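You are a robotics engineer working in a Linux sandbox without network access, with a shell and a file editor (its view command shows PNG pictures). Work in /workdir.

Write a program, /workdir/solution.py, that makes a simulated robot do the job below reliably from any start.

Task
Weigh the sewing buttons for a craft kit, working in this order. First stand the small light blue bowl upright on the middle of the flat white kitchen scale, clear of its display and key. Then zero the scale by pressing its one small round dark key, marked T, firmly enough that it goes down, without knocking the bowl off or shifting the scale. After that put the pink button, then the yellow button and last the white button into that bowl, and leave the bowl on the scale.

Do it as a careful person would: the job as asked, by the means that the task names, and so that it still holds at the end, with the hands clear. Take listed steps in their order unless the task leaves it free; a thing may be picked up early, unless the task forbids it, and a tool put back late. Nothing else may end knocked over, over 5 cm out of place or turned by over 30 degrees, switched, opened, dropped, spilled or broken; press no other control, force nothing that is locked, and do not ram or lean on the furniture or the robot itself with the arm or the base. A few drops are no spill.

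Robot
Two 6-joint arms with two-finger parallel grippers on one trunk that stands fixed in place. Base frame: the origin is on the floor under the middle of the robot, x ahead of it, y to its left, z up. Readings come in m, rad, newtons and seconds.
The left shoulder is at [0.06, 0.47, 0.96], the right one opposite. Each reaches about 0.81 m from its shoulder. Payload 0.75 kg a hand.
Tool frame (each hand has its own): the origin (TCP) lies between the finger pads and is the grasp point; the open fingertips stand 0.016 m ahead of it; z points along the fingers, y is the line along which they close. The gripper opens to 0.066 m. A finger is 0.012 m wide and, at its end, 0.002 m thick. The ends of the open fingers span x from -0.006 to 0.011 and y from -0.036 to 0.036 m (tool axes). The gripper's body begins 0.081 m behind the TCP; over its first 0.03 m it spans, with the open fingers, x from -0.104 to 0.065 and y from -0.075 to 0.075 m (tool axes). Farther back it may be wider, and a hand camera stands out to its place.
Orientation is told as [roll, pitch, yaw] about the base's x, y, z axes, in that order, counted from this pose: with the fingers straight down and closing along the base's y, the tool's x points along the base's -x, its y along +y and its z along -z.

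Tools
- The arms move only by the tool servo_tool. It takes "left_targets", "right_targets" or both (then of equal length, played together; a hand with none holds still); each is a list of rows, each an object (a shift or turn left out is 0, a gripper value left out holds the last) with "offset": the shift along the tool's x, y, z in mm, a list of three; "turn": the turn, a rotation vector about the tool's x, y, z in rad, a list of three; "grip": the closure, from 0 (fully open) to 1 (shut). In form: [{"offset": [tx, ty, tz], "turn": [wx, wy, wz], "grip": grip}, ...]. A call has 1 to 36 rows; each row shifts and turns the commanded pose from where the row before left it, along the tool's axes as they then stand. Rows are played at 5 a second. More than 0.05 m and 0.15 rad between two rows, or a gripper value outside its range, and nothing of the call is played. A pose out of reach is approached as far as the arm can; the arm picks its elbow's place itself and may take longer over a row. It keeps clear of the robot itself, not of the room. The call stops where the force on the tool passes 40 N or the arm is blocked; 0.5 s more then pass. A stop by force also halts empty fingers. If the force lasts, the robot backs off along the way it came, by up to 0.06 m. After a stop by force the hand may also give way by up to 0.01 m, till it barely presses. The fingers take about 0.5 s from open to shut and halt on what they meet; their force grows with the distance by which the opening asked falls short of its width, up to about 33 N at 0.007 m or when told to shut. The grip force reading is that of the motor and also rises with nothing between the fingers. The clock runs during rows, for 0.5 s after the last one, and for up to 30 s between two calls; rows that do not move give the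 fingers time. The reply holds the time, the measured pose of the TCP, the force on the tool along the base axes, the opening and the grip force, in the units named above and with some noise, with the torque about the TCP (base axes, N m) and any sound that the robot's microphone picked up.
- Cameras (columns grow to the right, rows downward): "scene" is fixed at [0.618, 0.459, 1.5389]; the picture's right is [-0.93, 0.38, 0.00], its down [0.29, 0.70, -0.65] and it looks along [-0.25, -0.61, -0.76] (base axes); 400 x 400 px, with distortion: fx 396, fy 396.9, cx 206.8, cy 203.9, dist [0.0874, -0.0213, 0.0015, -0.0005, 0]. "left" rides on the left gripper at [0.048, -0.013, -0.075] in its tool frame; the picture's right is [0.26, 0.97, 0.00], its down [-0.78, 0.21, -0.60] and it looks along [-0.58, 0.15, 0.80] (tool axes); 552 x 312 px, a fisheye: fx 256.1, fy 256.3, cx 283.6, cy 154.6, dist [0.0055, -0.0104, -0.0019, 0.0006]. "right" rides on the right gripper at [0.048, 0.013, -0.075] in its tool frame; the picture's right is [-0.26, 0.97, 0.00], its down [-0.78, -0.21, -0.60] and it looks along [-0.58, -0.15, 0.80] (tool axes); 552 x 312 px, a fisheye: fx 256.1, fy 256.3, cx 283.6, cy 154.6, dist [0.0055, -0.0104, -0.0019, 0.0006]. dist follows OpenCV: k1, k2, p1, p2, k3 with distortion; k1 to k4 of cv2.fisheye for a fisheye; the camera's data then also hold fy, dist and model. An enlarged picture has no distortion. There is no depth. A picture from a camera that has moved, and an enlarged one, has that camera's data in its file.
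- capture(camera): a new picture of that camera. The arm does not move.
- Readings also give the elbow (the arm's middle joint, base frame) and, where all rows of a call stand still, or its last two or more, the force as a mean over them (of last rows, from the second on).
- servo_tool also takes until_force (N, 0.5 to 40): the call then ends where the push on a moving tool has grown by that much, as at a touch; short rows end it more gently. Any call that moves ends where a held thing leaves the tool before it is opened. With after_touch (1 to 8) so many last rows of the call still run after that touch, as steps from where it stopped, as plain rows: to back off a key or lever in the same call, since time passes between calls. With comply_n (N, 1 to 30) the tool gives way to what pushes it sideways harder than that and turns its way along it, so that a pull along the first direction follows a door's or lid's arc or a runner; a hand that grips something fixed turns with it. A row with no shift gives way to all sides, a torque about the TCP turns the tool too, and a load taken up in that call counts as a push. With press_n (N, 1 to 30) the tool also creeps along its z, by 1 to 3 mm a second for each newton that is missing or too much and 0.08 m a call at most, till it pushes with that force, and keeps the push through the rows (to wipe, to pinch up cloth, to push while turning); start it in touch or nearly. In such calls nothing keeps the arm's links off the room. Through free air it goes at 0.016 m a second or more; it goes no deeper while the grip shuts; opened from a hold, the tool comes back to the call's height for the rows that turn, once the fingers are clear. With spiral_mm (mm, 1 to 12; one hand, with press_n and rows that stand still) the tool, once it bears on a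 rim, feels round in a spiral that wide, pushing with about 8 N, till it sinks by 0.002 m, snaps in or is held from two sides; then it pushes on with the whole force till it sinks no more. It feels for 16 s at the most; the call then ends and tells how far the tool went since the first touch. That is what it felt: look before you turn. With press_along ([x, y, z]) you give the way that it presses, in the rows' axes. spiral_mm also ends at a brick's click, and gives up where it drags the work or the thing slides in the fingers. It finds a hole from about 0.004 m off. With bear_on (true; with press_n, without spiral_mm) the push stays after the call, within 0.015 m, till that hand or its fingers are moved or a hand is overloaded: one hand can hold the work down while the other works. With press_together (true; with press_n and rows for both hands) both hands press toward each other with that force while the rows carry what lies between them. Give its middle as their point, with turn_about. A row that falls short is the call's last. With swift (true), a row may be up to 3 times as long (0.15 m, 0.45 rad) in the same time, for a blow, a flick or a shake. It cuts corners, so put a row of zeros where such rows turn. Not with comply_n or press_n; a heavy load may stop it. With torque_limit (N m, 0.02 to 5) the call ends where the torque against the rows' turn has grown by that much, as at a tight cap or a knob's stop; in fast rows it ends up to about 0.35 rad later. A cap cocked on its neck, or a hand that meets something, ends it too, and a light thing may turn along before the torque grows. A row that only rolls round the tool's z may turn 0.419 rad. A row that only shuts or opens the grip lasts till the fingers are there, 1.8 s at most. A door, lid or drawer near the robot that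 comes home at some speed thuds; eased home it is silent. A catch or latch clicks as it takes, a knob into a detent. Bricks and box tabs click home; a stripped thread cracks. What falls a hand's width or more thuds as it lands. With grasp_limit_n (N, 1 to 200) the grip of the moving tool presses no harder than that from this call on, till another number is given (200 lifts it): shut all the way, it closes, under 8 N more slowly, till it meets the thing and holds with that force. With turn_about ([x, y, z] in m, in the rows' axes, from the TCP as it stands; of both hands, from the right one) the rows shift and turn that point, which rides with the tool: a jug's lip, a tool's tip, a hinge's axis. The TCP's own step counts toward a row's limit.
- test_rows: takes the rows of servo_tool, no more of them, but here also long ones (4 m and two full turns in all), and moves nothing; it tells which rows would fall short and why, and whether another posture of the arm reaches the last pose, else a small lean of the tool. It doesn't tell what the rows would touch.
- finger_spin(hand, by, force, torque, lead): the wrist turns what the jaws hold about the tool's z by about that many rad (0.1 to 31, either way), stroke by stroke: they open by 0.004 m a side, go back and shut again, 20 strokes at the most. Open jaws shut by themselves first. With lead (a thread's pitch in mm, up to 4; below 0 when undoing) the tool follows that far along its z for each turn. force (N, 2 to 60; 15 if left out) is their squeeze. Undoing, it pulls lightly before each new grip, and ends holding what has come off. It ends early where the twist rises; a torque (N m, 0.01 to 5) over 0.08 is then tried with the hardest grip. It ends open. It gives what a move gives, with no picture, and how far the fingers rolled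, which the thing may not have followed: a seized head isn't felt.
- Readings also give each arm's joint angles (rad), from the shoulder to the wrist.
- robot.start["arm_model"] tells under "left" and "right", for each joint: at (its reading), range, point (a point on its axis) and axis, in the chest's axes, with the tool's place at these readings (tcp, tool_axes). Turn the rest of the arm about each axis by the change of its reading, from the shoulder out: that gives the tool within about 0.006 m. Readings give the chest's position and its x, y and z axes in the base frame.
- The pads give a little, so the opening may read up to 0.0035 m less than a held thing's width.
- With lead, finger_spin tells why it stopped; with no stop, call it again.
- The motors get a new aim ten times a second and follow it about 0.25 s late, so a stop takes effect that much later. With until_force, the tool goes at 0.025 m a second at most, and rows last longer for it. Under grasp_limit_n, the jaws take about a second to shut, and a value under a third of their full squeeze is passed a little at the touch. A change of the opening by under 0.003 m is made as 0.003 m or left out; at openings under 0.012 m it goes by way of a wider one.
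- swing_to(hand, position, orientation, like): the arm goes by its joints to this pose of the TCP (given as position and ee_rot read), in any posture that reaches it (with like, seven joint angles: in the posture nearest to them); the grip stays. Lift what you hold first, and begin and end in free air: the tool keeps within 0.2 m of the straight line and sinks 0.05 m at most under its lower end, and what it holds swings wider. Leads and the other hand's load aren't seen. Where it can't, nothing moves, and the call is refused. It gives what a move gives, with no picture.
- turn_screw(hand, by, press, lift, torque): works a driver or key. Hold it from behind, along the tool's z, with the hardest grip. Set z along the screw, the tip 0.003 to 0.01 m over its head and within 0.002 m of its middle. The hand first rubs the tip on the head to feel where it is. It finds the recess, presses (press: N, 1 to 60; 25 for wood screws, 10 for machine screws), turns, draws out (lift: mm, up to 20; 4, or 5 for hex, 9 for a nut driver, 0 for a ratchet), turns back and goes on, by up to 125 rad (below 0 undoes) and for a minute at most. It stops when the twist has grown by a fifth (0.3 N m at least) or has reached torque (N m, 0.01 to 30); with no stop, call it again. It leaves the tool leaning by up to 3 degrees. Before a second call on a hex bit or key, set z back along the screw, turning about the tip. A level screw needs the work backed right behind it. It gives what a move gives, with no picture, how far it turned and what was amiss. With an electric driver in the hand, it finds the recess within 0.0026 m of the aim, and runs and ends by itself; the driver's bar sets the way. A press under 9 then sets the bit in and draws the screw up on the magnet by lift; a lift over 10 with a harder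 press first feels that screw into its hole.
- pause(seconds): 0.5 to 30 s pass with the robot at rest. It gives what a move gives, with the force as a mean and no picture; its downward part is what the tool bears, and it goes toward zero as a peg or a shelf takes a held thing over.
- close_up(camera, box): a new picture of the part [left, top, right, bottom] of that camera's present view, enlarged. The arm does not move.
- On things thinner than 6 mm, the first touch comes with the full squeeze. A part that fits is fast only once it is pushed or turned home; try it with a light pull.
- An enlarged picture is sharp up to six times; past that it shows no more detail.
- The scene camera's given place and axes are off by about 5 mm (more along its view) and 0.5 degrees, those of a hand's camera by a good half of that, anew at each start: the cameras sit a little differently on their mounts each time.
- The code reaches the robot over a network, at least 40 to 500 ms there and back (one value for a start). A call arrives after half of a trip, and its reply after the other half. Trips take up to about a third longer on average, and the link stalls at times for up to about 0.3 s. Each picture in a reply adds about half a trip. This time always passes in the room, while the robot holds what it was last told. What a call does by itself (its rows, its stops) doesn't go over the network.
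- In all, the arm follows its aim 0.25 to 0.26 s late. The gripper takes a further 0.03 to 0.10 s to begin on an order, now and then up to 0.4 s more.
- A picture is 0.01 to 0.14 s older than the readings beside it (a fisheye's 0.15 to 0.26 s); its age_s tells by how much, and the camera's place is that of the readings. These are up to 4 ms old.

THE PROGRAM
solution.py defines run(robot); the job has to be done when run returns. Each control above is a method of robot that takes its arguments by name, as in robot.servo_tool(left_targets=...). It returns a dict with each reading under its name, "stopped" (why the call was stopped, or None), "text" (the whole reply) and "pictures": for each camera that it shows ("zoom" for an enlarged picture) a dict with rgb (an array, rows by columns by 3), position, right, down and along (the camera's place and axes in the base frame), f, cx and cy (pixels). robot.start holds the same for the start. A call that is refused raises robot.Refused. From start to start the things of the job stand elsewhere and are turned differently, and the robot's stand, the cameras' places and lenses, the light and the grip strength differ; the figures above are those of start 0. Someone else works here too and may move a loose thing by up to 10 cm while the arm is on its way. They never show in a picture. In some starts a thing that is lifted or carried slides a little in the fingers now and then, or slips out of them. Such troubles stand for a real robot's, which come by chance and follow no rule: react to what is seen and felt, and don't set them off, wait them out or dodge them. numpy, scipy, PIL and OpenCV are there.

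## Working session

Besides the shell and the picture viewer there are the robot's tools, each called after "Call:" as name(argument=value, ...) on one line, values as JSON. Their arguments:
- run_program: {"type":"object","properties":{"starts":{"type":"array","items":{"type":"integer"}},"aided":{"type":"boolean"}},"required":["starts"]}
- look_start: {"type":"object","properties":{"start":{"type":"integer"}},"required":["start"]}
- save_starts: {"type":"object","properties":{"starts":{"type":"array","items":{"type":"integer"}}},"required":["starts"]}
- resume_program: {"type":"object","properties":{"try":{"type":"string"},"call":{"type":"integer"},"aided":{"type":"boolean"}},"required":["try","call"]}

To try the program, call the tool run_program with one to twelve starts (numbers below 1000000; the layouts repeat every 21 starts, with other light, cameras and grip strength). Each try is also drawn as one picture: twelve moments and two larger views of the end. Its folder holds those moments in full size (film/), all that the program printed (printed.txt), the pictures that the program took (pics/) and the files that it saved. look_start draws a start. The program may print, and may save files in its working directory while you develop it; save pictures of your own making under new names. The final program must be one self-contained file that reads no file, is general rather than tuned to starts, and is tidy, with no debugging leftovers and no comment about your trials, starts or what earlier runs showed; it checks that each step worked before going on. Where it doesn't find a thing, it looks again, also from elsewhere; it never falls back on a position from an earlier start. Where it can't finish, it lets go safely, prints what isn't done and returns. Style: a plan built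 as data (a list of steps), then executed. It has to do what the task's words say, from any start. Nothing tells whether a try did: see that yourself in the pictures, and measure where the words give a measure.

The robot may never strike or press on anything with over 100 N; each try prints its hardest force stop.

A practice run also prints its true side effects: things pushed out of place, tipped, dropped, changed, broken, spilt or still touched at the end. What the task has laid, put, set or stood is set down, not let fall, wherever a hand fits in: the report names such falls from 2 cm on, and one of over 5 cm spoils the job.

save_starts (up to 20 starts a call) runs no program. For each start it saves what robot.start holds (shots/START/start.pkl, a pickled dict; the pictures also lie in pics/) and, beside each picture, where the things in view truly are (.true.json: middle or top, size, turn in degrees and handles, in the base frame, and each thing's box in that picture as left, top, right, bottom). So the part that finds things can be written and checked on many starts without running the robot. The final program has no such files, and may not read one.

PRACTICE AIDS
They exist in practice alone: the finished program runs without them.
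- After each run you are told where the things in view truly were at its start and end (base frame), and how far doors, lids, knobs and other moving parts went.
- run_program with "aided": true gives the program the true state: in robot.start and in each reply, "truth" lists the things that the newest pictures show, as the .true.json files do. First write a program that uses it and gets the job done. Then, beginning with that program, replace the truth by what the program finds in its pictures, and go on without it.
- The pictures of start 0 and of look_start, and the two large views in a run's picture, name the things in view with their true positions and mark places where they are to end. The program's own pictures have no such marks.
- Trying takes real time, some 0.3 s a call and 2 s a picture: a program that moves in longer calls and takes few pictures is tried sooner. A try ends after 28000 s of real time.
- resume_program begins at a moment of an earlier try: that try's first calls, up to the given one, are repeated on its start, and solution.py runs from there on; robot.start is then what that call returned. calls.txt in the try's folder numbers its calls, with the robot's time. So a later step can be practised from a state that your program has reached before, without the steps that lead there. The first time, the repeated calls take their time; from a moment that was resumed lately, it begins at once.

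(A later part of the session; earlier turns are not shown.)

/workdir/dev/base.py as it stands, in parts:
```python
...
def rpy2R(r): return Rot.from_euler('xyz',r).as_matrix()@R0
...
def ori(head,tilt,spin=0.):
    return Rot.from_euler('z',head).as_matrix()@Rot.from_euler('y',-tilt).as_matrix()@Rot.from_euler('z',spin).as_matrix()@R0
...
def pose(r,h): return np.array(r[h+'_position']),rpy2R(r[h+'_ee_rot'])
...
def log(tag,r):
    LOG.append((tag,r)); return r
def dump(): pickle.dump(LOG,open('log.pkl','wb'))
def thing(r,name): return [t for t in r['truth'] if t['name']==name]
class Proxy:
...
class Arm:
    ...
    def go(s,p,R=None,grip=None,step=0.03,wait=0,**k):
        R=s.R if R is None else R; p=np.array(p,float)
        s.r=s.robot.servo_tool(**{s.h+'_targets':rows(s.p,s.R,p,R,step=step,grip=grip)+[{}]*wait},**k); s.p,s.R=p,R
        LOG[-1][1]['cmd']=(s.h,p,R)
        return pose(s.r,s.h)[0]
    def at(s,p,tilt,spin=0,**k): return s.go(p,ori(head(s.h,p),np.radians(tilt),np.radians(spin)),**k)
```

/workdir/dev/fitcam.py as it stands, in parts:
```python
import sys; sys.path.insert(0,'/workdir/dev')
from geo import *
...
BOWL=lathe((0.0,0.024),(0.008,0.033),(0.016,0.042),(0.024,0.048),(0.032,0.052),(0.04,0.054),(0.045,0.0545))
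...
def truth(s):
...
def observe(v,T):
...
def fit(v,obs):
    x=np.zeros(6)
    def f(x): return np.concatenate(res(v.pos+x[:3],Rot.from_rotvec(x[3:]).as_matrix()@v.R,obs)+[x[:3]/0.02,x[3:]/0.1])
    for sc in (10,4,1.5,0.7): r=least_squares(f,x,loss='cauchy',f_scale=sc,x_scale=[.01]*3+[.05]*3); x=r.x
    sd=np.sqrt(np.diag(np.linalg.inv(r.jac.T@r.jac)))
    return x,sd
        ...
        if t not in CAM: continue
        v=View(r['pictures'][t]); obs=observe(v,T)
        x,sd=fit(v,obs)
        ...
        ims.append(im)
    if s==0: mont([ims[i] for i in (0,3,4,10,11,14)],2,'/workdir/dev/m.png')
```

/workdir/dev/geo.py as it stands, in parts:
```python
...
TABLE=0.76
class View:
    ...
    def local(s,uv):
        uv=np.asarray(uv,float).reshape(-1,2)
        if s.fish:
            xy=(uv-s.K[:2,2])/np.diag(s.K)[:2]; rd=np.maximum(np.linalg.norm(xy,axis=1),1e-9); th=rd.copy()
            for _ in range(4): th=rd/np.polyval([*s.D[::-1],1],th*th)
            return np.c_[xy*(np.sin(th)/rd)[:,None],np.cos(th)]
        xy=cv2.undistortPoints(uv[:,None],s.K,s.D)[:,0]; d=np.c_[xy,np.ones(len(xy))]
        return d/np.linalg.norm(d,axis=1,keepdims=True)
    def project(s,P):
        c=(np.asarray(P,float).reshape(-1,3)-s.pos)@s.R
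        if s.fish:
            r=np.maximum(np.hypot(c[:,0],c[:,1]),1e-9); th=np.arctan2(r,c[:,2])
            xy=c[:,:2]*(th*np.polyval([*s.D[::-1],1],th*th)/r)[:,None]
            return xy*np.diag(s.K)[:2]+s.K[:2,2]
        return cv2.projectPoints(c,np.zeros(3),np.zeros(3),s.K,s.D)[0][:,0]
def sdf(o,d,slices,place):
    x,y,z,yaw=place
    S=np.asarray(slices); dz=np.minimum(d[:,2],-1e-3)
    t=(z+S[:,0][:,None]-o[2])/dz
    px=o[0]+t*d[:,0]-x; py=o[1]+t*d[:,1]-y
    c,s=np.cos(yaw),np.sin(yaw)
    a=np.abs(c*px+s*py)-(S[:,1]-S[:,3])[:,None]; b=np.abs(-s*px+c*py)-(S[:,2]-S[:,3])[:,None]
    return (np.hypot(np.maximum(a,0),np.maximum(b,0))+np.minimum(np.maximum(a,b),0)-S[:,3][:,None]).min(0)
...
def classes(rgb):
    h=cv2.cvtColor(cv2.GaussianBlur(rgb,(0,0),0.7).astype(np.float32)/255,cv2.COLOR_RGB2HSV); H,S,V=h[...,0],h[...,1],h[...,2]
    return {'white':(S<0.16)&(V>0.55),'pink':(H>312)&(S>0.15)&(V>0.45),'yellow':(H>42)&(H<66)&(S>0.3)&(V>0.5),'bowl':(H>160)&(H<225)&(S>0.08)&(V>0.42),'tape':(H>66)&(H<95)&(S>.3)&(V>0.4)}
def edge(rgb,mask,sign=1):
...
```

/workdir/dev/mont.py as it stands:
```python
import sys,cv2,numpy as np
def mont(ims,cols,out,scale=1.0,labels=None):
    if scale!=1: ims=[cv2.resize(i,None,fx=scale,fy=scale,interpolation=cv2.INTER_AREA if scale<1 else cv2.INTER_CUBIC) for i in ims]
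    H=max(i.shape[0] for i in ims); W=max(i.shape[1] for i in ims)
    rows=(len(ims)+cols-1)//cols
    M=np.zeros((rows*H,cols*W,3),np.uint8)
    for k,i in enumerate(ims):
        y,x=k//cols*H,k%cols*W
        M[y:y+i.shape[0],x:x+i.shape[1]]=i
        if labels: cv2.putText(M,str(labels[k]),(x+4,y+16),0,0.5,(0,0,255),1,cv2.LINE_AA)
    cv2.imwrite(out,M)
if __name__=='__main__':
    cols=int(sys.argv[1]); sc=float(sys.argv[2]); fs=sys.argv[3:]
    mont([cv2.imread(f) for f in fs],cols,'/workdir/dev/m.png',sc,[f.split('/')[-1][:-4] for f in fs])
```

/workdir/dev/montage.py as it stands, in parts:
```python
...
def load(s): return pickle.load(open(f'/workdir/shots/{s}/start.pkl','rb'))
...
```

```bash
cd /workdir; cat > dev/shape.py <<'E'
import sys; sys.path.insert(0,'/workdir/dev')
from fitcam import *
def ortho(v,c,z,half,res,yaw=0):
    n=int(2*half/res); g=(np.arange(n)-(n-1)/2)*res; A,B=np.meshgrid(g,g)
    P=np.c_[c[0]+A.ravel()*np.cos(yaw)+B.ravel()*np.sin(yaw),c[1]+A.ravel()*np.sin(yaw)-B.ravel()*np.cos(yaw),np.full(n*n,z)]
    uv=v.project(P).astype(np.float32).reshape(n,n,2)
    return cv2.remap(v.rgb,uv[...,0],uv[...,1],cv2.INTER_CUBIC)
L=pickle.load(open('/workdir/runs/003_start0/log.pkl','rb'))
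Z=[View(r['pictures']['zoom']) for t,r in L if t=='cu']
v=Z[0]; C=classes(v.rgb)
n,lab,st,cen=cv2.connectedComponentsWithStats(C['white'].astype(np.uint8)); m=lab==1+np.argmax(st[1:,4])
uv,nn=edge(v.rgb,m); d=v.local(uv)@v.R.T
def f(x): return sdf(v.pos,d,[(0.018,x[3],x[4],x[5])],(x[0],x[1],TABLE,x[2]))*1000
r=least_squares(f,[.516,-.049,np.radians(45),.11,.085,.016],loss='cauchy',f_scale=.5); print(r.x,np.degrees(r.x[2]),np.std(r.fun))
ims=[]
for vv,half,c in ((Z[0],0.125,r.x[:2]),(Z[1],0.125,r.x[:2])):
    o=ortho(vv,c,0.778,half,0.0005,r.x[2]).copy()
    for k in range(-12,13,2):
        p=int(250+k*20); o[p,::4]=(255,0,0); o[::4,p]=(255,0,0)
    ims.append(o[...,::-1])
L=pickle.load(open('/workdir/runs/004_start0/log.pkl','rb'))
v=View(L[11][1]['pictures']['left'])
T=truth(0); obs=observe(v,T); x,sd=fit(v,obs); v.pos=v.pos+x[:3]; v.R=Rot.from_rotvec(x[3:]).as_matrix()@v.R
b=np.array([0.646,-0.189,TABLE]); u=b-v.pos;u[2]=0;u/=np.linalg.norm(u); w=np.array([-u[1],u[0],0])
g=(np.arange(500)-249.5)*0.0003; A,B=np.meshgrid(g,g); P=b+A.ravel()[:,None]*w+(0.02-B.ravel())[:,None]*[0,0,1]
uv=v.project(P).astype(np.float32).reshape(500,500,2); o=cv2.remap(v.rgb,uv[...,0],uv[...,1],cv2.INTER_CUBIC); o=(255*(o/255.)**0.6).astype(np.uint8)
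for z,rr,_,_ in BOWL:
    a=np.linspace(0,6.28,120); Q=b+np.c_[rr*np.cos(a),rr*np.sin(a),np.full(120,z)]-v.pos; Q=v.pos+Q*(((b-v.pos)@u)/(Q@u))[:,None]-b
    for q in Q: o[int(249.5+(0.02-q[2])/0.0003),int(249.5+q@w/0.0003)]=(255,0,0)
ims.append(o[...,::-1]); mont(ims,3,'/workdir/dev/m.png')
E
python3 dev/shape.py
```

```text
[ 0.5120147  -0.04474335  0.79609129  0.11063033  0.08507604  0.0207018 ] 45.61267090698029 0.18069027161138826
```

View /workdir/dev/m.png

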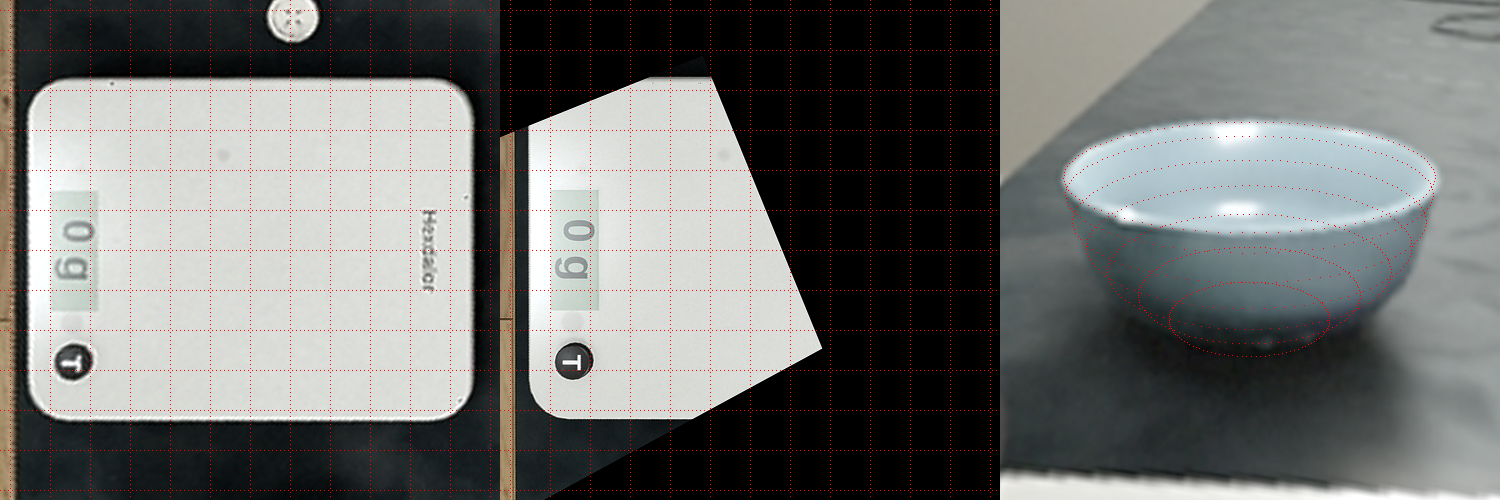

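```bash
cd /workdir; cat > dev/tips.py <<'E'
import sys; sys.path.insert(0,'/workdir/dev')
from fitcam import *
ims=[];acc={'left':[],'right':[]}
for s in range(40):
    d=pickle.load(open(f'/workdir/shots/{s}/start.pkl','rb'))
    for h in acc:
        p=d['pictures'][h]; v=View(p); Rt=rpy2R(d[h+'_ee_rot']); P=np.array(d[h+'_position'])
        im=(255*(v.rgb/255.)**0.55).astype(np.uint8)[...,::-1]
        acc[h].append(im)
        if s in (0,1,2,3,4,6,9,10,11,15) and h=='right':
            big=cv2.resize(im[55:145,175:395],None,fx=3,fy=3,interpolation=cv2.INTER_CUBIC)
            for x in (-0.006,0,0.006):
                for y in (-0.033,0.033):
                    u=(v.project(P+Rt@[x,y,0.016])[0]-[175,55])*3+1
                    cv2.circle(big,(int(u[0]),int(u[1])),2,(0,0,255) if x else (0,255,0),-1)
            ims.append(big); print(s,(Rt.T@(v.pos-P)*1000).round(1),round(p['f'],1),p['cx'],p['cy'])
mont(ims,2,'/workdir/dev/m.png',0.9)
E
python3 dev/tips.py
```

```text
0 [ 48.3  13.6 -75.3] 256.1 283.6 154.6
1 [ 48.3  13.9 -75.2] 256.1 283.6 154.6
2 [ 47.4  12.2 -75.7] 256.1 283.6 154.6
3 [ 48.   12.  -75.2] 256.1 283.6 154.6
4 [ 47.1  12.5 -75.7] 256.1 283.6 154.6
6 [ 49.2  13.  -75.3] 256.1 283.6 154.6
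9 [ 48.4  14.5 -75.7] 256.1 283.6 154.6
10 [ 48.1  13.8 -75.7] 256.1 283.6 154.6
11 [ 47.3  12.1 -75.5] 256.1 283.6 154.6
15 [ 48.4  11.6 -75.7] 256.1 283.6 154.6
```

View /workdir/dev/m.png

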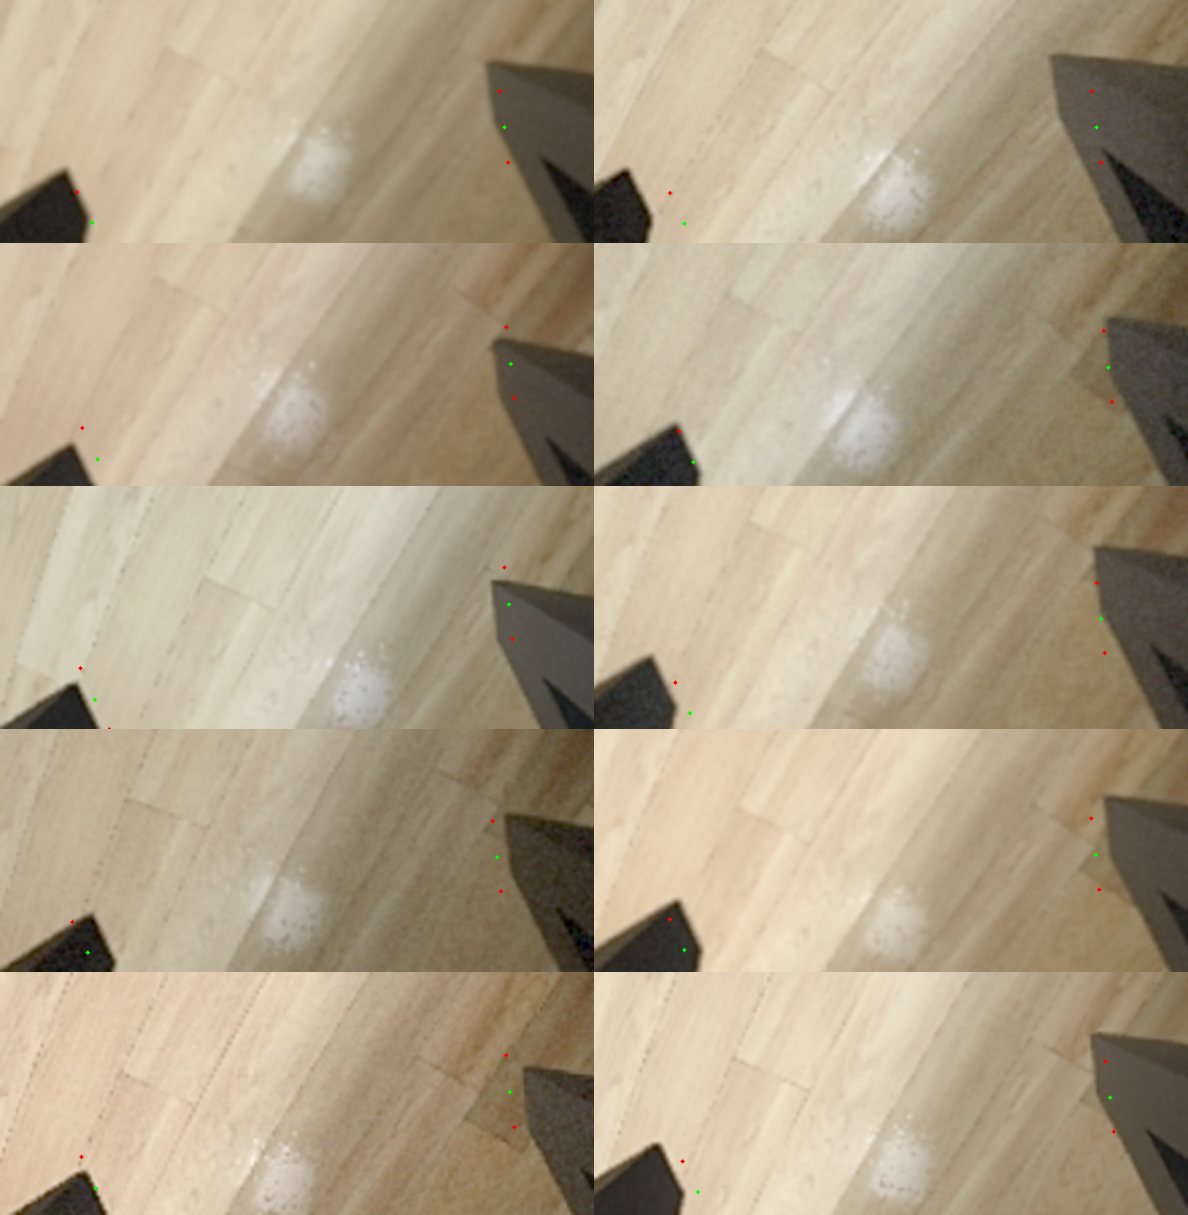

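```bash
cd /workdir; cat > dev/tips.py <<'E'
import sys; sys.path.insert(0,'/workdir/dev')
from fitcam import *
out=[];mean=[]
for s in range(40):
    d=pickle.load(open(f'/workdir/shots/{s}/start.pkl','rb')); h='right'
    if d['right_position'][1]>-0.5: continue
    v=View(d['pictures'][h]); Rt=rpy2R(d[h+'_ee_rot']); P=np.array(d[h+'_position'])
    g=v.rgb.max(2).astype(float); pts=[]
    for sg in (-1,1):
        A=v.project(P+Rt@[0.007,sg*0.033,0.016])[0]; B=v.project(P+Rt@[0.012,sg*0.030,0.019])[0]; dd=(B-A)/np.linalg.norm(B-A)
        x0,y0=int(A[0])-25,int(A[1])-25; w=cv2.resize(g[y0:y0+50,x0:x0+50],None,fx=4,fy=4,interpolation=cv2.INTER_CUBIC)
        m=w<(np.percentile(w,5)+np.percentile(w,70))/2
        n,lab,st,_=cv2.connectedComponentsWithStats(m.astype(np.uint8)); yy,xx=np.nonzero(lab==1+np.argmax(st[1:,4])); i=np.argmax(xx*dd[0]+yy*dd[1])
        pts.append([x0+(xx[i]-1.5)/4,y0+(yy[i]-1.5)/4])
    r=v.local(pts)@v.R.T@Rt; c=Rt.T@(v.pos-P)
    t=np.linalg.lstsq(np.c_[-r[0],r[1]],[0,0.066,0],rcond=None); m=(r[0]*t[0][0]+r[1]*t[0][1])/2
    out.append(np.r_[m+c,m,np.sqrt(t[1])]*1000); mean.append((v,Rt,P,m+c))
out=np.array(out); print(out.mean(0).round(1),out.std(0).round(1),len(out))
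ims=[]
for f,h,k,w in (('003_start0/pics/026_left','left',0,0.033),('003_start0/pics/022_left','left',0,0.066)):
    p=json.load(open(f'/workdir/runs/{f}.json')); p['rgb']=cv2.imread(f'/workdir/runs/{f}.png')[...,::-1]; v=View(p)
    st=pickle.load(open('/workdir/shots/0/start.pkl','rb')); v0=View(st['pictures'][h]); Rt0=rpy2R(st[h+'_ee_rot']); Rt=v.R@v0.R.T@Rt0; P=v.pos-Rt@Rt0.T@(v0.pos-st[h+'_position'])
    im=(255*(v.rgb/255.)**0.55).astype(np.uint8)[...,::-1].copy()
    F=np.array([(0.010,-0.003,0.019),(-0.008,-0.003,0.019),(-0.028,-0.003,-0.04),(-0.04,-0.003,-0.085),(-0.04,0.06,-0.085),(0.02,0.06,-0.06),(0.02,0.045,-0.028)])
    for sg in (-1,1):
        Q=(F+[0,w/2,0])*[1,sg,1]; Q=np.vstack([np.linspace(a,b,10) for a,b in zip(Q,np.roll(Q,-1,0))])
        cv2.polylines(im,[v.project(P+Q@Rt.T).round().astype(np.int32)],True,(0,0,255))
    ims.append(im)
mont(ims,2,'/workdir/dev/m.png')
E
python3 dev/tips.py
```

```text
[  9.1  -0.   15.2 -39.2 -12.7  90.6   0.6] [2.9 2.4 2.9 2.6 2.5 2.9 1. ] 28
```

View /workdir/dev/m.png

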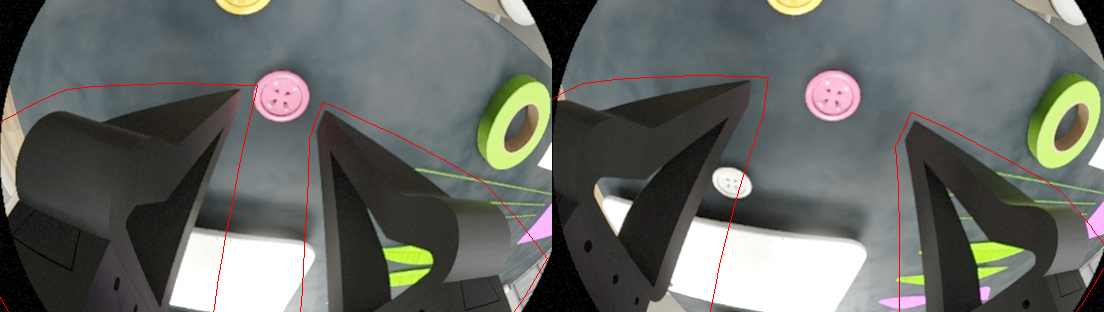

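```bash
cd /workdir; cat dev/base.py > solution.py; cat >> solution.py <<'E'
def run(robot):
    robot=Proxy(robot); r=robot.start
    A=Arm(robot,'left'); cam=r['pictures']['scene']
    p=np.array([0.56,0.10,0.93]); d=cam['position']-p; hd=np.arctan2(d[1],d[0]); el=np.arctan2(d[2],np.hypot(d[0],d[1]))
    A.at([0.5,0.15,1.0],20)
    for spin,g in ((0,0.5),(90,0.5),(0,1.0)):
        A.go(p,ori(hd,el,np.radians(spin)),grip=g,wait=3)
        d=pose(A.r,'left')[0]-0.03*A.R[:,2]-cam['position']
        uv=np.array([d@cam['right'],d@cam['down']])/(d@cam['along'])*cam['f']+[cam['cx'],cam['cy']]
        robot.close_up(camera='scene',box=[int(uv[0]-45),int(uv[1]-45),int(uv[0]+45),int(uv[1]+45)])
    dump()
E
```

```text
(no output)
```

Call:
run_program(starts=[1])

```text
start 1: the program ran to its end; ended at 13 s after 7 calls; force stops 0; side effects: none; picture: runs/006_start1/film.png
truly, at the start (base frame, m): small bowl middle [0.615, -0.138, 0.783], turned -93.0 degrees; kitchen scale pan top [0.529, 0.034, 0.778], turned -45.0 degrees; kitchen scale tare button middle [0.494, -0.078, 0.779], slid to -0.0 (shut 0.0, open 0.002); button middle [0.407, 0.21, 0.762], turned -47.0 degrees; button middle [0.382, 0.119, 0.762], turned 20.0 degrees; button middle [0.344, 0.059, 0.762], turned 177.0 degrees; kitchen scale middle [0.516, 0.021, 0.769], turned -45.0 degrees; light green florist tape middle [0.53, 0.318, 0.766], turned -45.0 degrees
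truly, at the end (base frame, m): small bowl middle [0.615, -0.138, 0.783], turned -93.0 degrees; kitchen scale pan top [0.529, 0.034, 0.778], turned -45.0 degrees; kitchen scale tare button middle [0.494, -0.078, 0.779], slid to -0.0 (shut 0.0, open 0.002); button middle [0.407, 0.21, 0.762], turned -47.0 degrees; button middle [0.382, 0.119, 0.762], turned 20.0 degrees; button middle [0.344, 0.059, 0.762], turned 177.0 degrees; kitchen scale middle [0.516, 0.021, 0.769], turned -45.0 degrees; crepe petal middle [0.718, 0.12, 0.761], its own corners [[0.709, 0.093, 0.762], [0.742, 0.117, 0.762], [0.72, 0.144, 0.762], [0.69, 0.117, 0.761]], 100% lying open; crepe leaf middle [0.689, 0.195, 0.762], its own corners [[0.669, 0.155, 0.763], [0.721, 0.208, 0.764], [0.7, 0.227, 0.763], [0.651, 0.172, 0.763]], 100% lying open; crepe leaf middle [0.654, 0.23, 0.762], its own corners [[0.63, 0.192, 0.763], [0.686, 0.24, 0.764], [0.667, 0.261, 0.763], [0.614, 0.211, 0.763]], 100% lying open; crepe petal middle [0.737, 0.047, 0.761], its own corners [[0.745, 0.02, 0.762], [0.759, 0.058, 0.762], [0.725, 0.068, 0.762], [0.715, 0.029, 0.762]], 100% lying open; florist wire middle [0.641, 0.292, 0.761]; florist wire middle [0.626, 0.307, 0.761]; light green florist tape middle [0.53, 0.318, 0.766], turned -45.0 degrees; florist wire middle [0.611, 0.322, 0.761]; crepe petal middle [0.803, 0.014, 0.762], its own corners [[0.803, -0.014, 0.762], [0.827, 0.019, 0.761], [0.798, 0.038, 0.761], [0.777, 0.004, 0.762]], 100% lying open
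truly, parts that move: kitchen scale tare button slides from 0 (shut) to 2 (open) mm: -0 at the start, -0 to -0 on the way, -0 at the end
```

```bash
cd /workdir; python3 - <<'E'
import sys,glob; sys.path.insert(0,'/workdir/dev')
from fitcam import *
from base import pose
L=pickle.load(open(sorted(glob.glob('runs/*_start1'))[-1]+'/log.pkl','rb')); ims=[]
for i,(n,k,r) in enumerate(L):
    if n!='close_up': continue
    p,R=pose(L[i-1][2],'left'); v=View(r['pictures']['zoom']); ax=1 if len(ims)!=1 else 0
    g=(np.arange(480)-239.5)*0.0003; A,B=np.meshgrid(g,g)
    P=p+A.ravel()[:,None]*R[:,ax]+(B.ravel()-0.03)[:,None]*R[:,2]
    uv=v.project(P).astype(np.float32).reshape(480,480,2); o=cv2.remap(v.rgb,uv[...,0],uv[...,1],cv2.INTER_CUBIC); o=(255*(o/255.)**0.6).astype(np.uint8)
    for k in range(-7,8):
        q=int(240+k*0.01/0.0003); o[q,::4]=(255,0,0); o[::4,q]=(255,0,0)
    ims.append(o[...,::-1])
mont(ims,3,'dev/m.png')
E
```

```text
(no output)
```

View /workdir/dev/m.png

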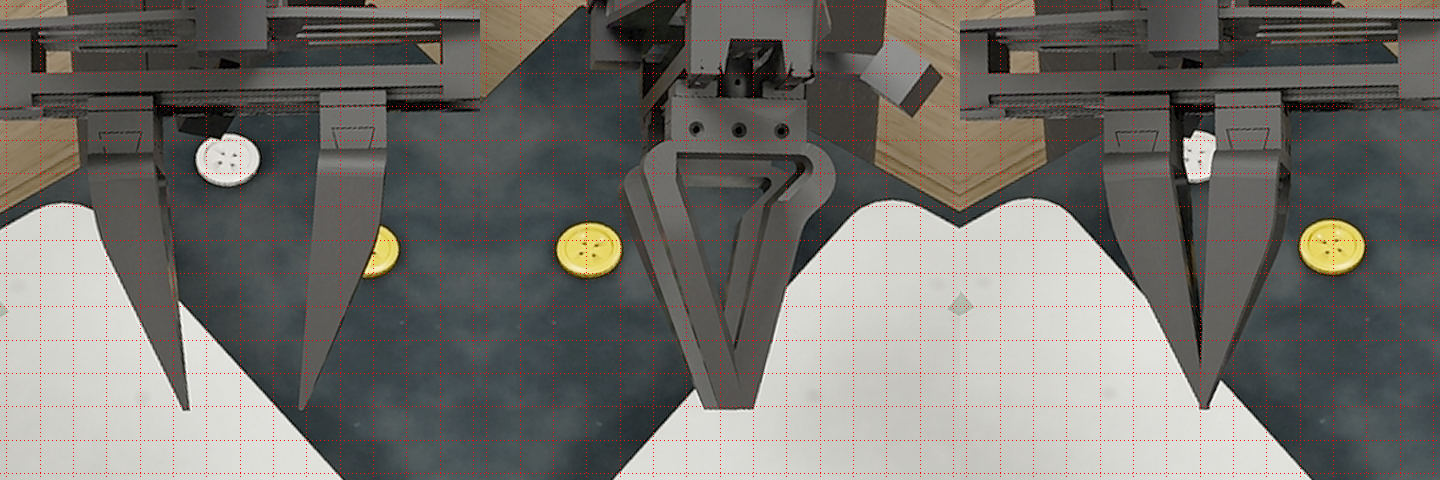

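```bash
mkdir -p /workdir/src; cd /workdir/src; cat > 10_head.py <<'E'
"""Weigh sewing buttons: stand the bowl on the scale, zero it, put three buttons into the bowl.

The scene camera tells roughly where things are.  Each hand's camera is matched to the scale and
to its own fingertips, and then guides that hand from close by.  Heights are finished by touch.
All lengths are in metres, all places in the base frame.
"""
from collections import namedtuple

import cv2
import numpy as np
from scipy.ndimage import gaussian_filter1d
from scipy.optimize import least_squares
from scipy.spatial.transform import Rotation

# ---------------------------------------------------------------- the things

TABLE = 0.76
UP = np.array([0.0, 0.0, 1.0])

# On the scale, the first axis runs from its middle away from the display, the second to the left.
SCALE_HALF = np.array([0.110, 0.085])
SCALE_CORNER = 0.020
SCALE_TOP = TABLE + 0.018
PAN_AT = (0.018, 0.0)
KEY_AT = (-0.086, -0.055)
DISPLAY_AT = (-0.087, 0.0)
DISPLAY_HALF = (0.012, 0.030)

# A round thing: radius and height of its visible outline, and its ranges of hue, saturation, value.
Round = namedtuple("Round", "name radius height hue saturation value")
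BOWL = Round("bowl", 0.0545, 0.045, (160, 230), (0.05, 0.6), (0.35, 2))
KEY = Round("key", 0.009, 0.002, (0, 360), (0, 1), (0, 0.55))
PINK = Round("pink button", 0.0123, 0.0025, (310, 360), (0.13, 0.7), (0.35, 2))
YELLOW = Round("yellow button", 0.0123, 0.0025, (40, 70), (0.25, 1), (0.35, 2))
WHITE = Round("white button", 0.0123, 0.0025, (0, 360), (0, 0.2), (0.45, 2))
BOWL_FLOOR = 0.008
BOWL_WALL_LEAN = np.radians(15)

# ---------------------------------------------------------------- the robot

WORK_MIDDLE = np.array([0.52, 0.0, TABLE])
WORK_RADIUS = 0.42
FULL_OPENING = 0.066
TIP = np.array([0.0035, 0.0, 0.016])          # middle of the fingertips, tool frame
TIP_HALF_WIDTH = 0.0055
FINGERS_DOWN = np.diag([-1.0, 1.0, -1.0])


class Setback(Exception):
    """A step has not worked and may be tried again."""


def turn(vector):
    return Rotation.from_rotvec(vector).as_matrix()


def turn_vector(matrix):
    return Rotation.from_matrix(matrix).as_rotvec()


def level(angle):
    """The level unit vector with this heading."""
    return np.stack([np.cos(angle), np.sin(angle), np.zeros_like(angle, dtype=float)], axis=-1)


def heading(vector):
    return np.arctan2(vector[1], vector[0])


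def apart(a, b):
    """The level distance between places."""
    return np.linalg.norm((np.asarray(a) - b)[..., :2], axis=-1)


def at_height(place, z):
    return np.array([place[0], place[1], z])


def grid(first, second, step):
    """Coordinates of a centred grid with these half sizes, as rows by columns by 1."""
    spans = [np.arange(-round(half / step), round(half / step) + 1) * step for half in (first, second)]
    return [part[..., None] for part in np.meshgrid(*spans)]


E
cat > 20_vision.py <<'E'
# ---------------------------------------------------------------- seeing

class View:
    """A picture with its camera.  What it does not show reads as NaN."""

    def __init__(self, picture, gains=1.0):
        self.rgb = (picture["rgb"] / 255 * gains).astype(np.float32)
        self.origin = np.array(picture["position"], float)
        self.axes = Rotation.from_matrix(
            np.column_stack([picture[axis] for axis in ("right", "down", "along")])).as_matrix()
        self.focal = np.array([picture["f"], picture.get("fy", picture["f"])])
        self.centre = np.array([picture["cx"], picture["cy"]])
        self.dist = picture.get("dist", np.zeros(5))
        self.fisheye = picture.get("model") == "fisheye"
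        if self.fisheye:
            rows, columns = np.indices(self.rgb.shape[:2])
            self.rgb[np.hypot(columns - self.centre[0], rows - self.centre[1]) > 1.03 * self.focal[0]] = np.nan

    def pixels(self, points):
        x, y, z = np.moveaxis((points - self.origin) @ self.axes, -1, 0)
        if self.fisheye:
            off = np.hypot(x, y) + 1e-9
            angle = np.arctan2(off, z)
            stretch = angle * np.polyval([*self.dist[::-1], 1], angle ** 2) / off
            return np.stack([x * stretch, y * stretch], -1) * self.focal + self.centre
        k1, k2, p1, p2, k3 = self.dist
        x, y = (np.clip(part / np.maximum(z, 1e-6), -2, 2) for part in (x, y))
        r2 = x * x + y * y
        stretch = np.polyval([k3, k2, k1, 1], np.minimum(r2, 1))
        return np.stack([x * stretch + 2 * p1 * x * y + p2 * (r2 + 2 * x * x),
                         y * stretch + 2 * p2 * x * y + p1 * (r2 + 2 * y * y)], -1) * self.focal + self.centre

    def colours(self, points):
        """The colours at an array (rows by columns by 3) of places."""
        return cv2.remap(self.rgb, self.pixels(points).astype(np.float32), None, cv2.INTER_LINEAR,
                         borderMode=cv2.BORDER_CONSTANT, borderValue=(np.nan,) * 3)

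    def from_above(self, middle, half, step):
        """The places of a level square around a middle, and their colours."""
        x, y = grid(half, half, step)
        places = middle + x * [1, 0, 0] + y * [0, 1, 0]
        return places, self.colours(places)

    def hide(self, outline):
        """Mark what lies within this closed line of places as not shown."""
        line = np.concatenate(np.linspace(outline, np.roll(outline, -1, 0), 12, axis=1))
        mask = cv2.fillPoly(np.zeros(self.rgb.shape[:2], np.uint8), [self.pixels(line).astype(np.int32)], 1)
        self.rgb[mask > 0] = np.nan

    def edges(self, points, normals, span):
        """The strongest edge within span of each point along its normal, where that stretch is shown."""
        steps = np.linspace(-span, span, 41)
        profiles = self.colours(points[:, None] + steps[:, None] * normals[:, None])
        shown = np.isfinite(profiles).all((1, 2))
        slope = np.linalg.norm(gaussian_filter1d(profiles[shown], 1.2, axis=1, order=1, mode="nearest"), axis=2)
        near_peak = np.abs(steps - steps[slope.argmax(1)][:, None]) < 0.4 * span
        weight = np.maximum(slope - 0.6 * slope.max(1, keepdims=True), 1e-9) * near_peak
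        return points[shown] + (weight @ steps / weight.sum(1))[:, None] * normals[shown]


def hsv(colours):
    return np.moveaxis(cv2.cvtColor(np.nan_to_num(colours), cv2.COLOR_RGB2HSV), -1, 0)


def summed(image, kernel):
    return cv2.filter2D(image.astype(np.float32), -1, kernel / np.abs(kernel).sum(), borderType=cv2.BORDER_CONSTANT)


class Scale:
    """The place and heading of the scale's top."""

    def __init__(self, x, y, yaw):
        self.middle = np.array([x, y, SCALE_TOP])
        self.yaw = yaw
        self.axes = level(np.array([yaw, yaw + np.pi / 2]))

    def point(self, local):
        return self.middle + np.asarray(local) @ self.axes

    def outside(self, points):
        """How far places lie outside the outline, seen from above."""
        beyond = np.abs((points - self.middle) @ self.axes.T) - (SCALE_HALF - SCALE_CORNER)
        return np.linalg.norm(np.maximum(beyond, 0), axis=-1) + np.minimum(beyond.max(-1), 0) - SCALE_CORNER

    def edges(self, view, span):
        """Where the view shows the outline, looking within span of where it should be."""
        points, normals = [], []
        for axis in (0, 1):
            along = np.linspace(-1, 1, 25)[:, None] * (SCALE_HALF[1 - axis] - SCALE_CORNER) * self.axes[1 - axis]
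            for normal in (self.axes[axis], -self.axes[axis]):
                points.append(self.middle + SCALE_HALF[axis] * normal + along)
                normals.append(np.tile(normal, (len(along), 1)))
        return view.edges(np.vstack(points), np.vstack(normals), span)

    def white_gains(self, view):
        """The factors for red, green and blue that make the top come out white in this view."""
        colours = view.colours(self.point(np.concatenate(grid(*(SCALE_HALF - 0.01), 0.005), -1))).reshape(-1, 3)
        colours = colours[np.nan_to_num(colours).min(1) > 0.5]
        if len(colours) < 50:
            return np.ones(3)
        white = np.median(colours[colours.max(1) <= np.percentile(colours.max(1), 50)], 0)
        return white.mean() / white


def find_scale(view):
    """The scale as this view shows it, or None."""
    step = 0.005
    places, colours = view.from_above(at_height(WORK_MIDDLE, SCALE_TOP), WORK_RADIUS, step)
    _, saturation, value = hsv(colours)
    white = (saturation < 0.25) & (value > 0.65)
    x, y = grid(0.16, 0.16, step)
    best = (0.4, None)
    for yaw in np.radians(np.arange(0, 180, 4)):
        outside = Scale(0, 0, yaw).outside(x * [1, 0, 0] + y * [0, 1, 0])
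        score = summed(white, (outside < 0) & (outside > -0.03)) - summed(white, (outside > 0) & (outside < 0.015))
        if score.max() > best[0]:
            best = (score.max(), [*places.reshape(-1, 3)[score.argmax(), :2], yaw])
    pose = best[1]
    if pose is None:
        return None
    for span in (0.015, 0.006):
        edges = Scale(*pose).edges(view, span)
        if len(edges) < 50:
            return None
        fit = least_squares(lambda p: Scale(*p).outside(edges), pose, loss="cauchy", f_scale=span / 5)
        pose = fit.x
    if np.sum(np.abs(fit.fun) < 0.004) < 55:
        return None
    for scale in (Scale(*pose), Scale(*pose + [0, 0, np.pi])):
        if find_round(view, KEY, scale.point(KEY_AT), 0.008) is not None:
            return scale
    return None


def round_candidates(view, thing, near, reach):
    """Rough middles and radii of circles with the thing's size and colour, the best first."""
    step = min(thing.radius / 12, 0.002)
    places, colours = view.from_above(near, reach + 1.3 * thing.radius, step)
    colours = cv2.GaussianBlur(colours, (3, 3), 0)
    dx, dy = (cv2.Sobel(colours, -1, *order, scale=1 / 8) for order in ((1, 0), (0, 1)))
    shown = np.isfinite(dx + dy).all(2)
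    dx, dy = np.nan_to_num(dx), np.nan_to_num(dy)
    power = (dx * dx + dy * dy).sum(2)
    weight = shown / np.maximum(power, 0.03 ** 2)
    cos2, sin2 = weight * (dx * dx - dy * dy).sum(2), weight * 2 * (dx * dy).sum(2)
    tinted = shown.copy()
    for part, (low, high) in zip(hsv(colours), (thing.hue, thing.saturation, thing.value)):
        tinted &= (part >= low) & (part <= high)

    x, y = (part[..., 0] for part in grid(1.3 * thing.radius, 1.3 * thing.radius, step))
    radius, angle = np.hypot(x, y), np.arctan2(y, x)
    face = radius < 0.85 * thing.radius
    share = summed(tinted, face) / np.maximum(summed(shown, face), 0.15)
    sizes = thing.radius * np.linspace(0.9, 1.1, 5)
    scores = []
    for size in sizes:
        ring = np.exp(-((radius - size) / step) ** 2)
        aligned = summed(cos2, ring * np.cos(2 * angle)) + summed(sin2, ring * np.sin(2 * angle))
        scores.append(aligned * 2 / np.pi / np.maximum(summed(shown, ring), 0.5))
    score = np.max(scores, 0) * np.minimum(share / 0.7, 1) * (share > 0.4) * (apart(places, near) < reach)
    for _ in range(3):
        peak = np.unravel_index(score.argmax(), score.shape)
        if score[peak] < 0.35:
            return
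        yield places[peak], sizes[np.argmax([each[peak] for each in scores])]
        score[apart(places, places[peak]) < thing.radius] = 0


def find_round(view, thing, near, reach, doubt=0.003):
    """The middle of a round thing's foot, within reach of a place, or None.

    The outline's apparent size corrects the height of that place, which is off by about doubt.
    """
    normals = level(np.linspace(0, 2 * np.pi, 72, endpoint=False))
    for middle, radius in round_candidates(view, thing, near + thing.height * UP, reach):
        grain = max(np.linalg.norm(middle - view.origin) / view.focal[0], 0.03 * thing.radius)
        for span in (3 * grain, 2 * grain):
            edges = view.edges(middle + radius * normals, normals, span)
            fit = least_squares(lambda p: np.append(apart(edges[:, :2], p[:2]) - p[2], 0), [*middle[:2], radius],
                                loss="cauchy", f_scale=grain / 2)
            middle, radius = np.array([*fit.x[:2], middle[2]]), fit.x[2]
        agreeing = np.sum(np.abs(fit.fun) < grain)
        if agreeing < max(22, 0.55 * len(edges)) or abs(radius / thing.radius - 1) > 0.16:
            continue
        size_doubt = (view.origin[2] - middle[2]) * 0.4 * grain / thing.radius * len(normals) / agreeing
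        trust = doubt ** 2 / (doubt ** 2 + size_doubt ** 2)
        return middle + trust * (thing.radius / radius - 1) * (middle - view.origin) - thing.height * UP
    return None


E
cat > ../dev/t_scene.py <<'E'
import sys,pickle,json,time
exec(open('/workdir/src/10_head.py').read()+open('/workdir/src/20_vision.py').read())
for s in range(40):
    d=pickle.load(open(f'/workdir/shots/{s}/start.pkl','rb')); T=json.load(open(f'/workdir/shots/{s}/pics/000_scene.true.json'))['things']
    t0=time.time(); v=View(d['pictures']['scene']); sc=find_scale(v); t1=time.time()
    g=lambda n:[np.array(t['centre']) for t in T if t['name']==n]
    line=f'{s} '
    if sc is None: line+='NO SCALE '
    else:
        e=(sc.point(KEY_AT)-g('kitchen scale tare button')[0])*1000; line+=f'key {e[0]:.0f},{e[1]:.0f} '
        v=View(d['pictures']['scene'],sc.white_gains(v))
    for th in (BOWL,PINK,YELLOW,WHITE):
        p=find_round(v,th,WORK_MIDDLE,WORK_RADIUS)
        if p is None: line+=f'| NO {th.name} '; continue
        c=min(g('small bowl' if th is BOWL else 'button'),key=lambda c:apart(c,p)); e=(p-at_height(c,TABLE))*1000
        line+=f'| {e[0]:.0f},{e[1]:.0f},{e[2]:.0f} '
    print(line,f'{t1-t0:.1f} {time.time()-t1:.1f}')
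E
sed -i 's|return cv2.filter2D(image.astype(np.float32), -1, kernel / np.abs(kernel).sum(), borderType=cv2.BORDER_CONSTANT)|return cv2.filter2D(image.astype(np.float32), -1, kernel / np.abs(kernel).sum(), borderType=cv2.BORDER_CONSTANT)|' 20_vision.py; python3 ../dev/t_scene.py
```

```text
0 key -2,4 | -2,5,1 | -6,2,0 | -7,3,0 | -5,3,0  0.2 2.2
1 key 8,5 | 7,4,1 | 7,5,0 | 8,4,0 | 8,5,0  0.2 2.2
2 key 12,-0 | 14,0,0 | 12,-0,0 | 12,-0,0 | 12,-0,0  0.2 2.2
3 key 8,5 | 8,6,0 | 6,5,0 | 6,5,0 | 7,4,0  0.2 2.1
4 key -2,-8 | -5,-9,1 | -2,-9,0 | -1,-9,0 | -2,-10,0  0.2 2.1
5 key -2,-7 | -5,-7,2 | -5,-7,0 | -6,-8,0 | -7,-8,0  0.2 2.3
6 NO SCALE | -4,8,0 | -4,2,0 | -4,3,0 | -1,3,0  0.2 2.1
7 key -2,0 | -3,1,1 | -3,2,0 | -4,3,0 | -4,3,0  0.2 2.1
8 key -8,8 | -9,9,1 | -9,6,0 | -9,6,0 | -9,6,0  0.2 2.2
9 NO SCALE | -1,2,1 | -1,8,0 | -2,10,0 | -3,8,0  0.2 2.3
10 key 6,11 | 4,8,1 | 6,11,0 | 6,11,0 | 6,12,0  0.2 2.2
11 key 5,8 | 3,9,0 | 7,7,0 | 7,8,0 | 7,8,0  0.2 2.1
12 key -2,-3 | -2,-3,1 | -3,-3,0 | -3,-3,0 | -3,-4,0  0.2 2.1
13 NO SCALE | 5,-14,1 | 3,-14,0 | 2,-14,0 | 2,-15,0  0.2 2.2
14 key 0,1 | -1,1,1 | -1,3,0 | -1,3,0 | -2,3,0  0.2 2.2
15 NO SCALE | 9,2,1 | 9,7,0 | 9,7,0 | 8,6,0  0.2 2.1
16 key -5,3 | -5,4,1 | -10,2,0 | -9,2,0 | -10,2,0  0.2 2.0
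17 key -6,0 | -6,1,0 | -7,-2,0 | -6,-2,0 | -6,-2,0  0.2 2.1
18 NO SCALE | 23,-4,0 | 24,3,0 | 22,1,0 | 24,3,0  0.2 2.1
19 key -10,0 | -11,-1,0 | -7,1,0 | -9,2,0 | -8,4,0  0.2 2.1
20 key -6,11 | -6,10,1 | -9,11,0 | -11,12,0 | -11,11,0  0.2 2.2
21 key 0,-2 | -0,-1,1 | -1,-1,0 | -1,-1,0 | 0,-1,0  0.2 2.1
22 key -1,5 | 1,5,1 | -1,10,0 | -1,8,0 | -1,7,0  0.2 2.1
23 NO SCALE | -6,9,1 | -10,13,0 | -10,11,0 | -10,10,0  0.2 2.0
24 key 1,7 | -1,7,0 | 0,6,0 | 0,6,0 | 1,7,0  0.2 1.9
25 key 5,-3 | 3,0,1 | 3,-4,0 | 5,-5,0 | 4,-4,0  0.2 1.8
26 key -15,7 | -14,7,0 | -17,11,0 | -16,9,0 | -16,10,0  0.2 1.8
27 key -2,-7 | -3,-5,1 | -4,-3,0 | -4,-4,0 | -5,-4,0  0.2 2.0
28 key 8,-4 | 8,-4,0 | 7,-5,0 | 6,-6,0 | 6,-6,0  0.2 2.0
29 NO SCALE | -12,10,1 | -18,14,0 | -18,11,0 | -17,11,0  0.2 2.0
30 NO SCALE | 17,-3,1 | 21,-1,0 | 22,-2,0 | 20,-2,0  0.2 2.0
31 key 5,8 | 3,8,0 | 6,4,0 | 7,5,0 | 7,6,0  0.2 1.9
32 key 4,-6 | 3,-7,1 | 0,-5,0 | -1,-7,0 | -1,-7,0  0.2 2.0
33 key -9,0 | -5,0,2 | -9,7,0 | -11,6,0 | -12,7,0  0.2 2.0
34 key 8,7 | 8,5,0 | 12,7,0 | 12,8,0 | 9,8,0  0.2 2.1
35 key 2,4 | -0,4,0 | 2,3,0 | 1,4,0 | 2,4,0  0.2 2.1
36 NO SCALE | -0,10,1 | -5,17,0 | -5,15,0 | -5,13,0  0.2 2.1
37 key 0,3 | -0,4,0 | -1,1,0 | -0,1,0 | -0,1,0  0.2 2.1
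38 key -6,-12 | -7,-9,0 | -6,-12,0 | -5,-11,0 | -4,-11,0  0.2 2.2
39 key -2,15 | -3,12,1 | -2,15,0 | -2,14,0 | -2,16,0  0.2 2.0
```

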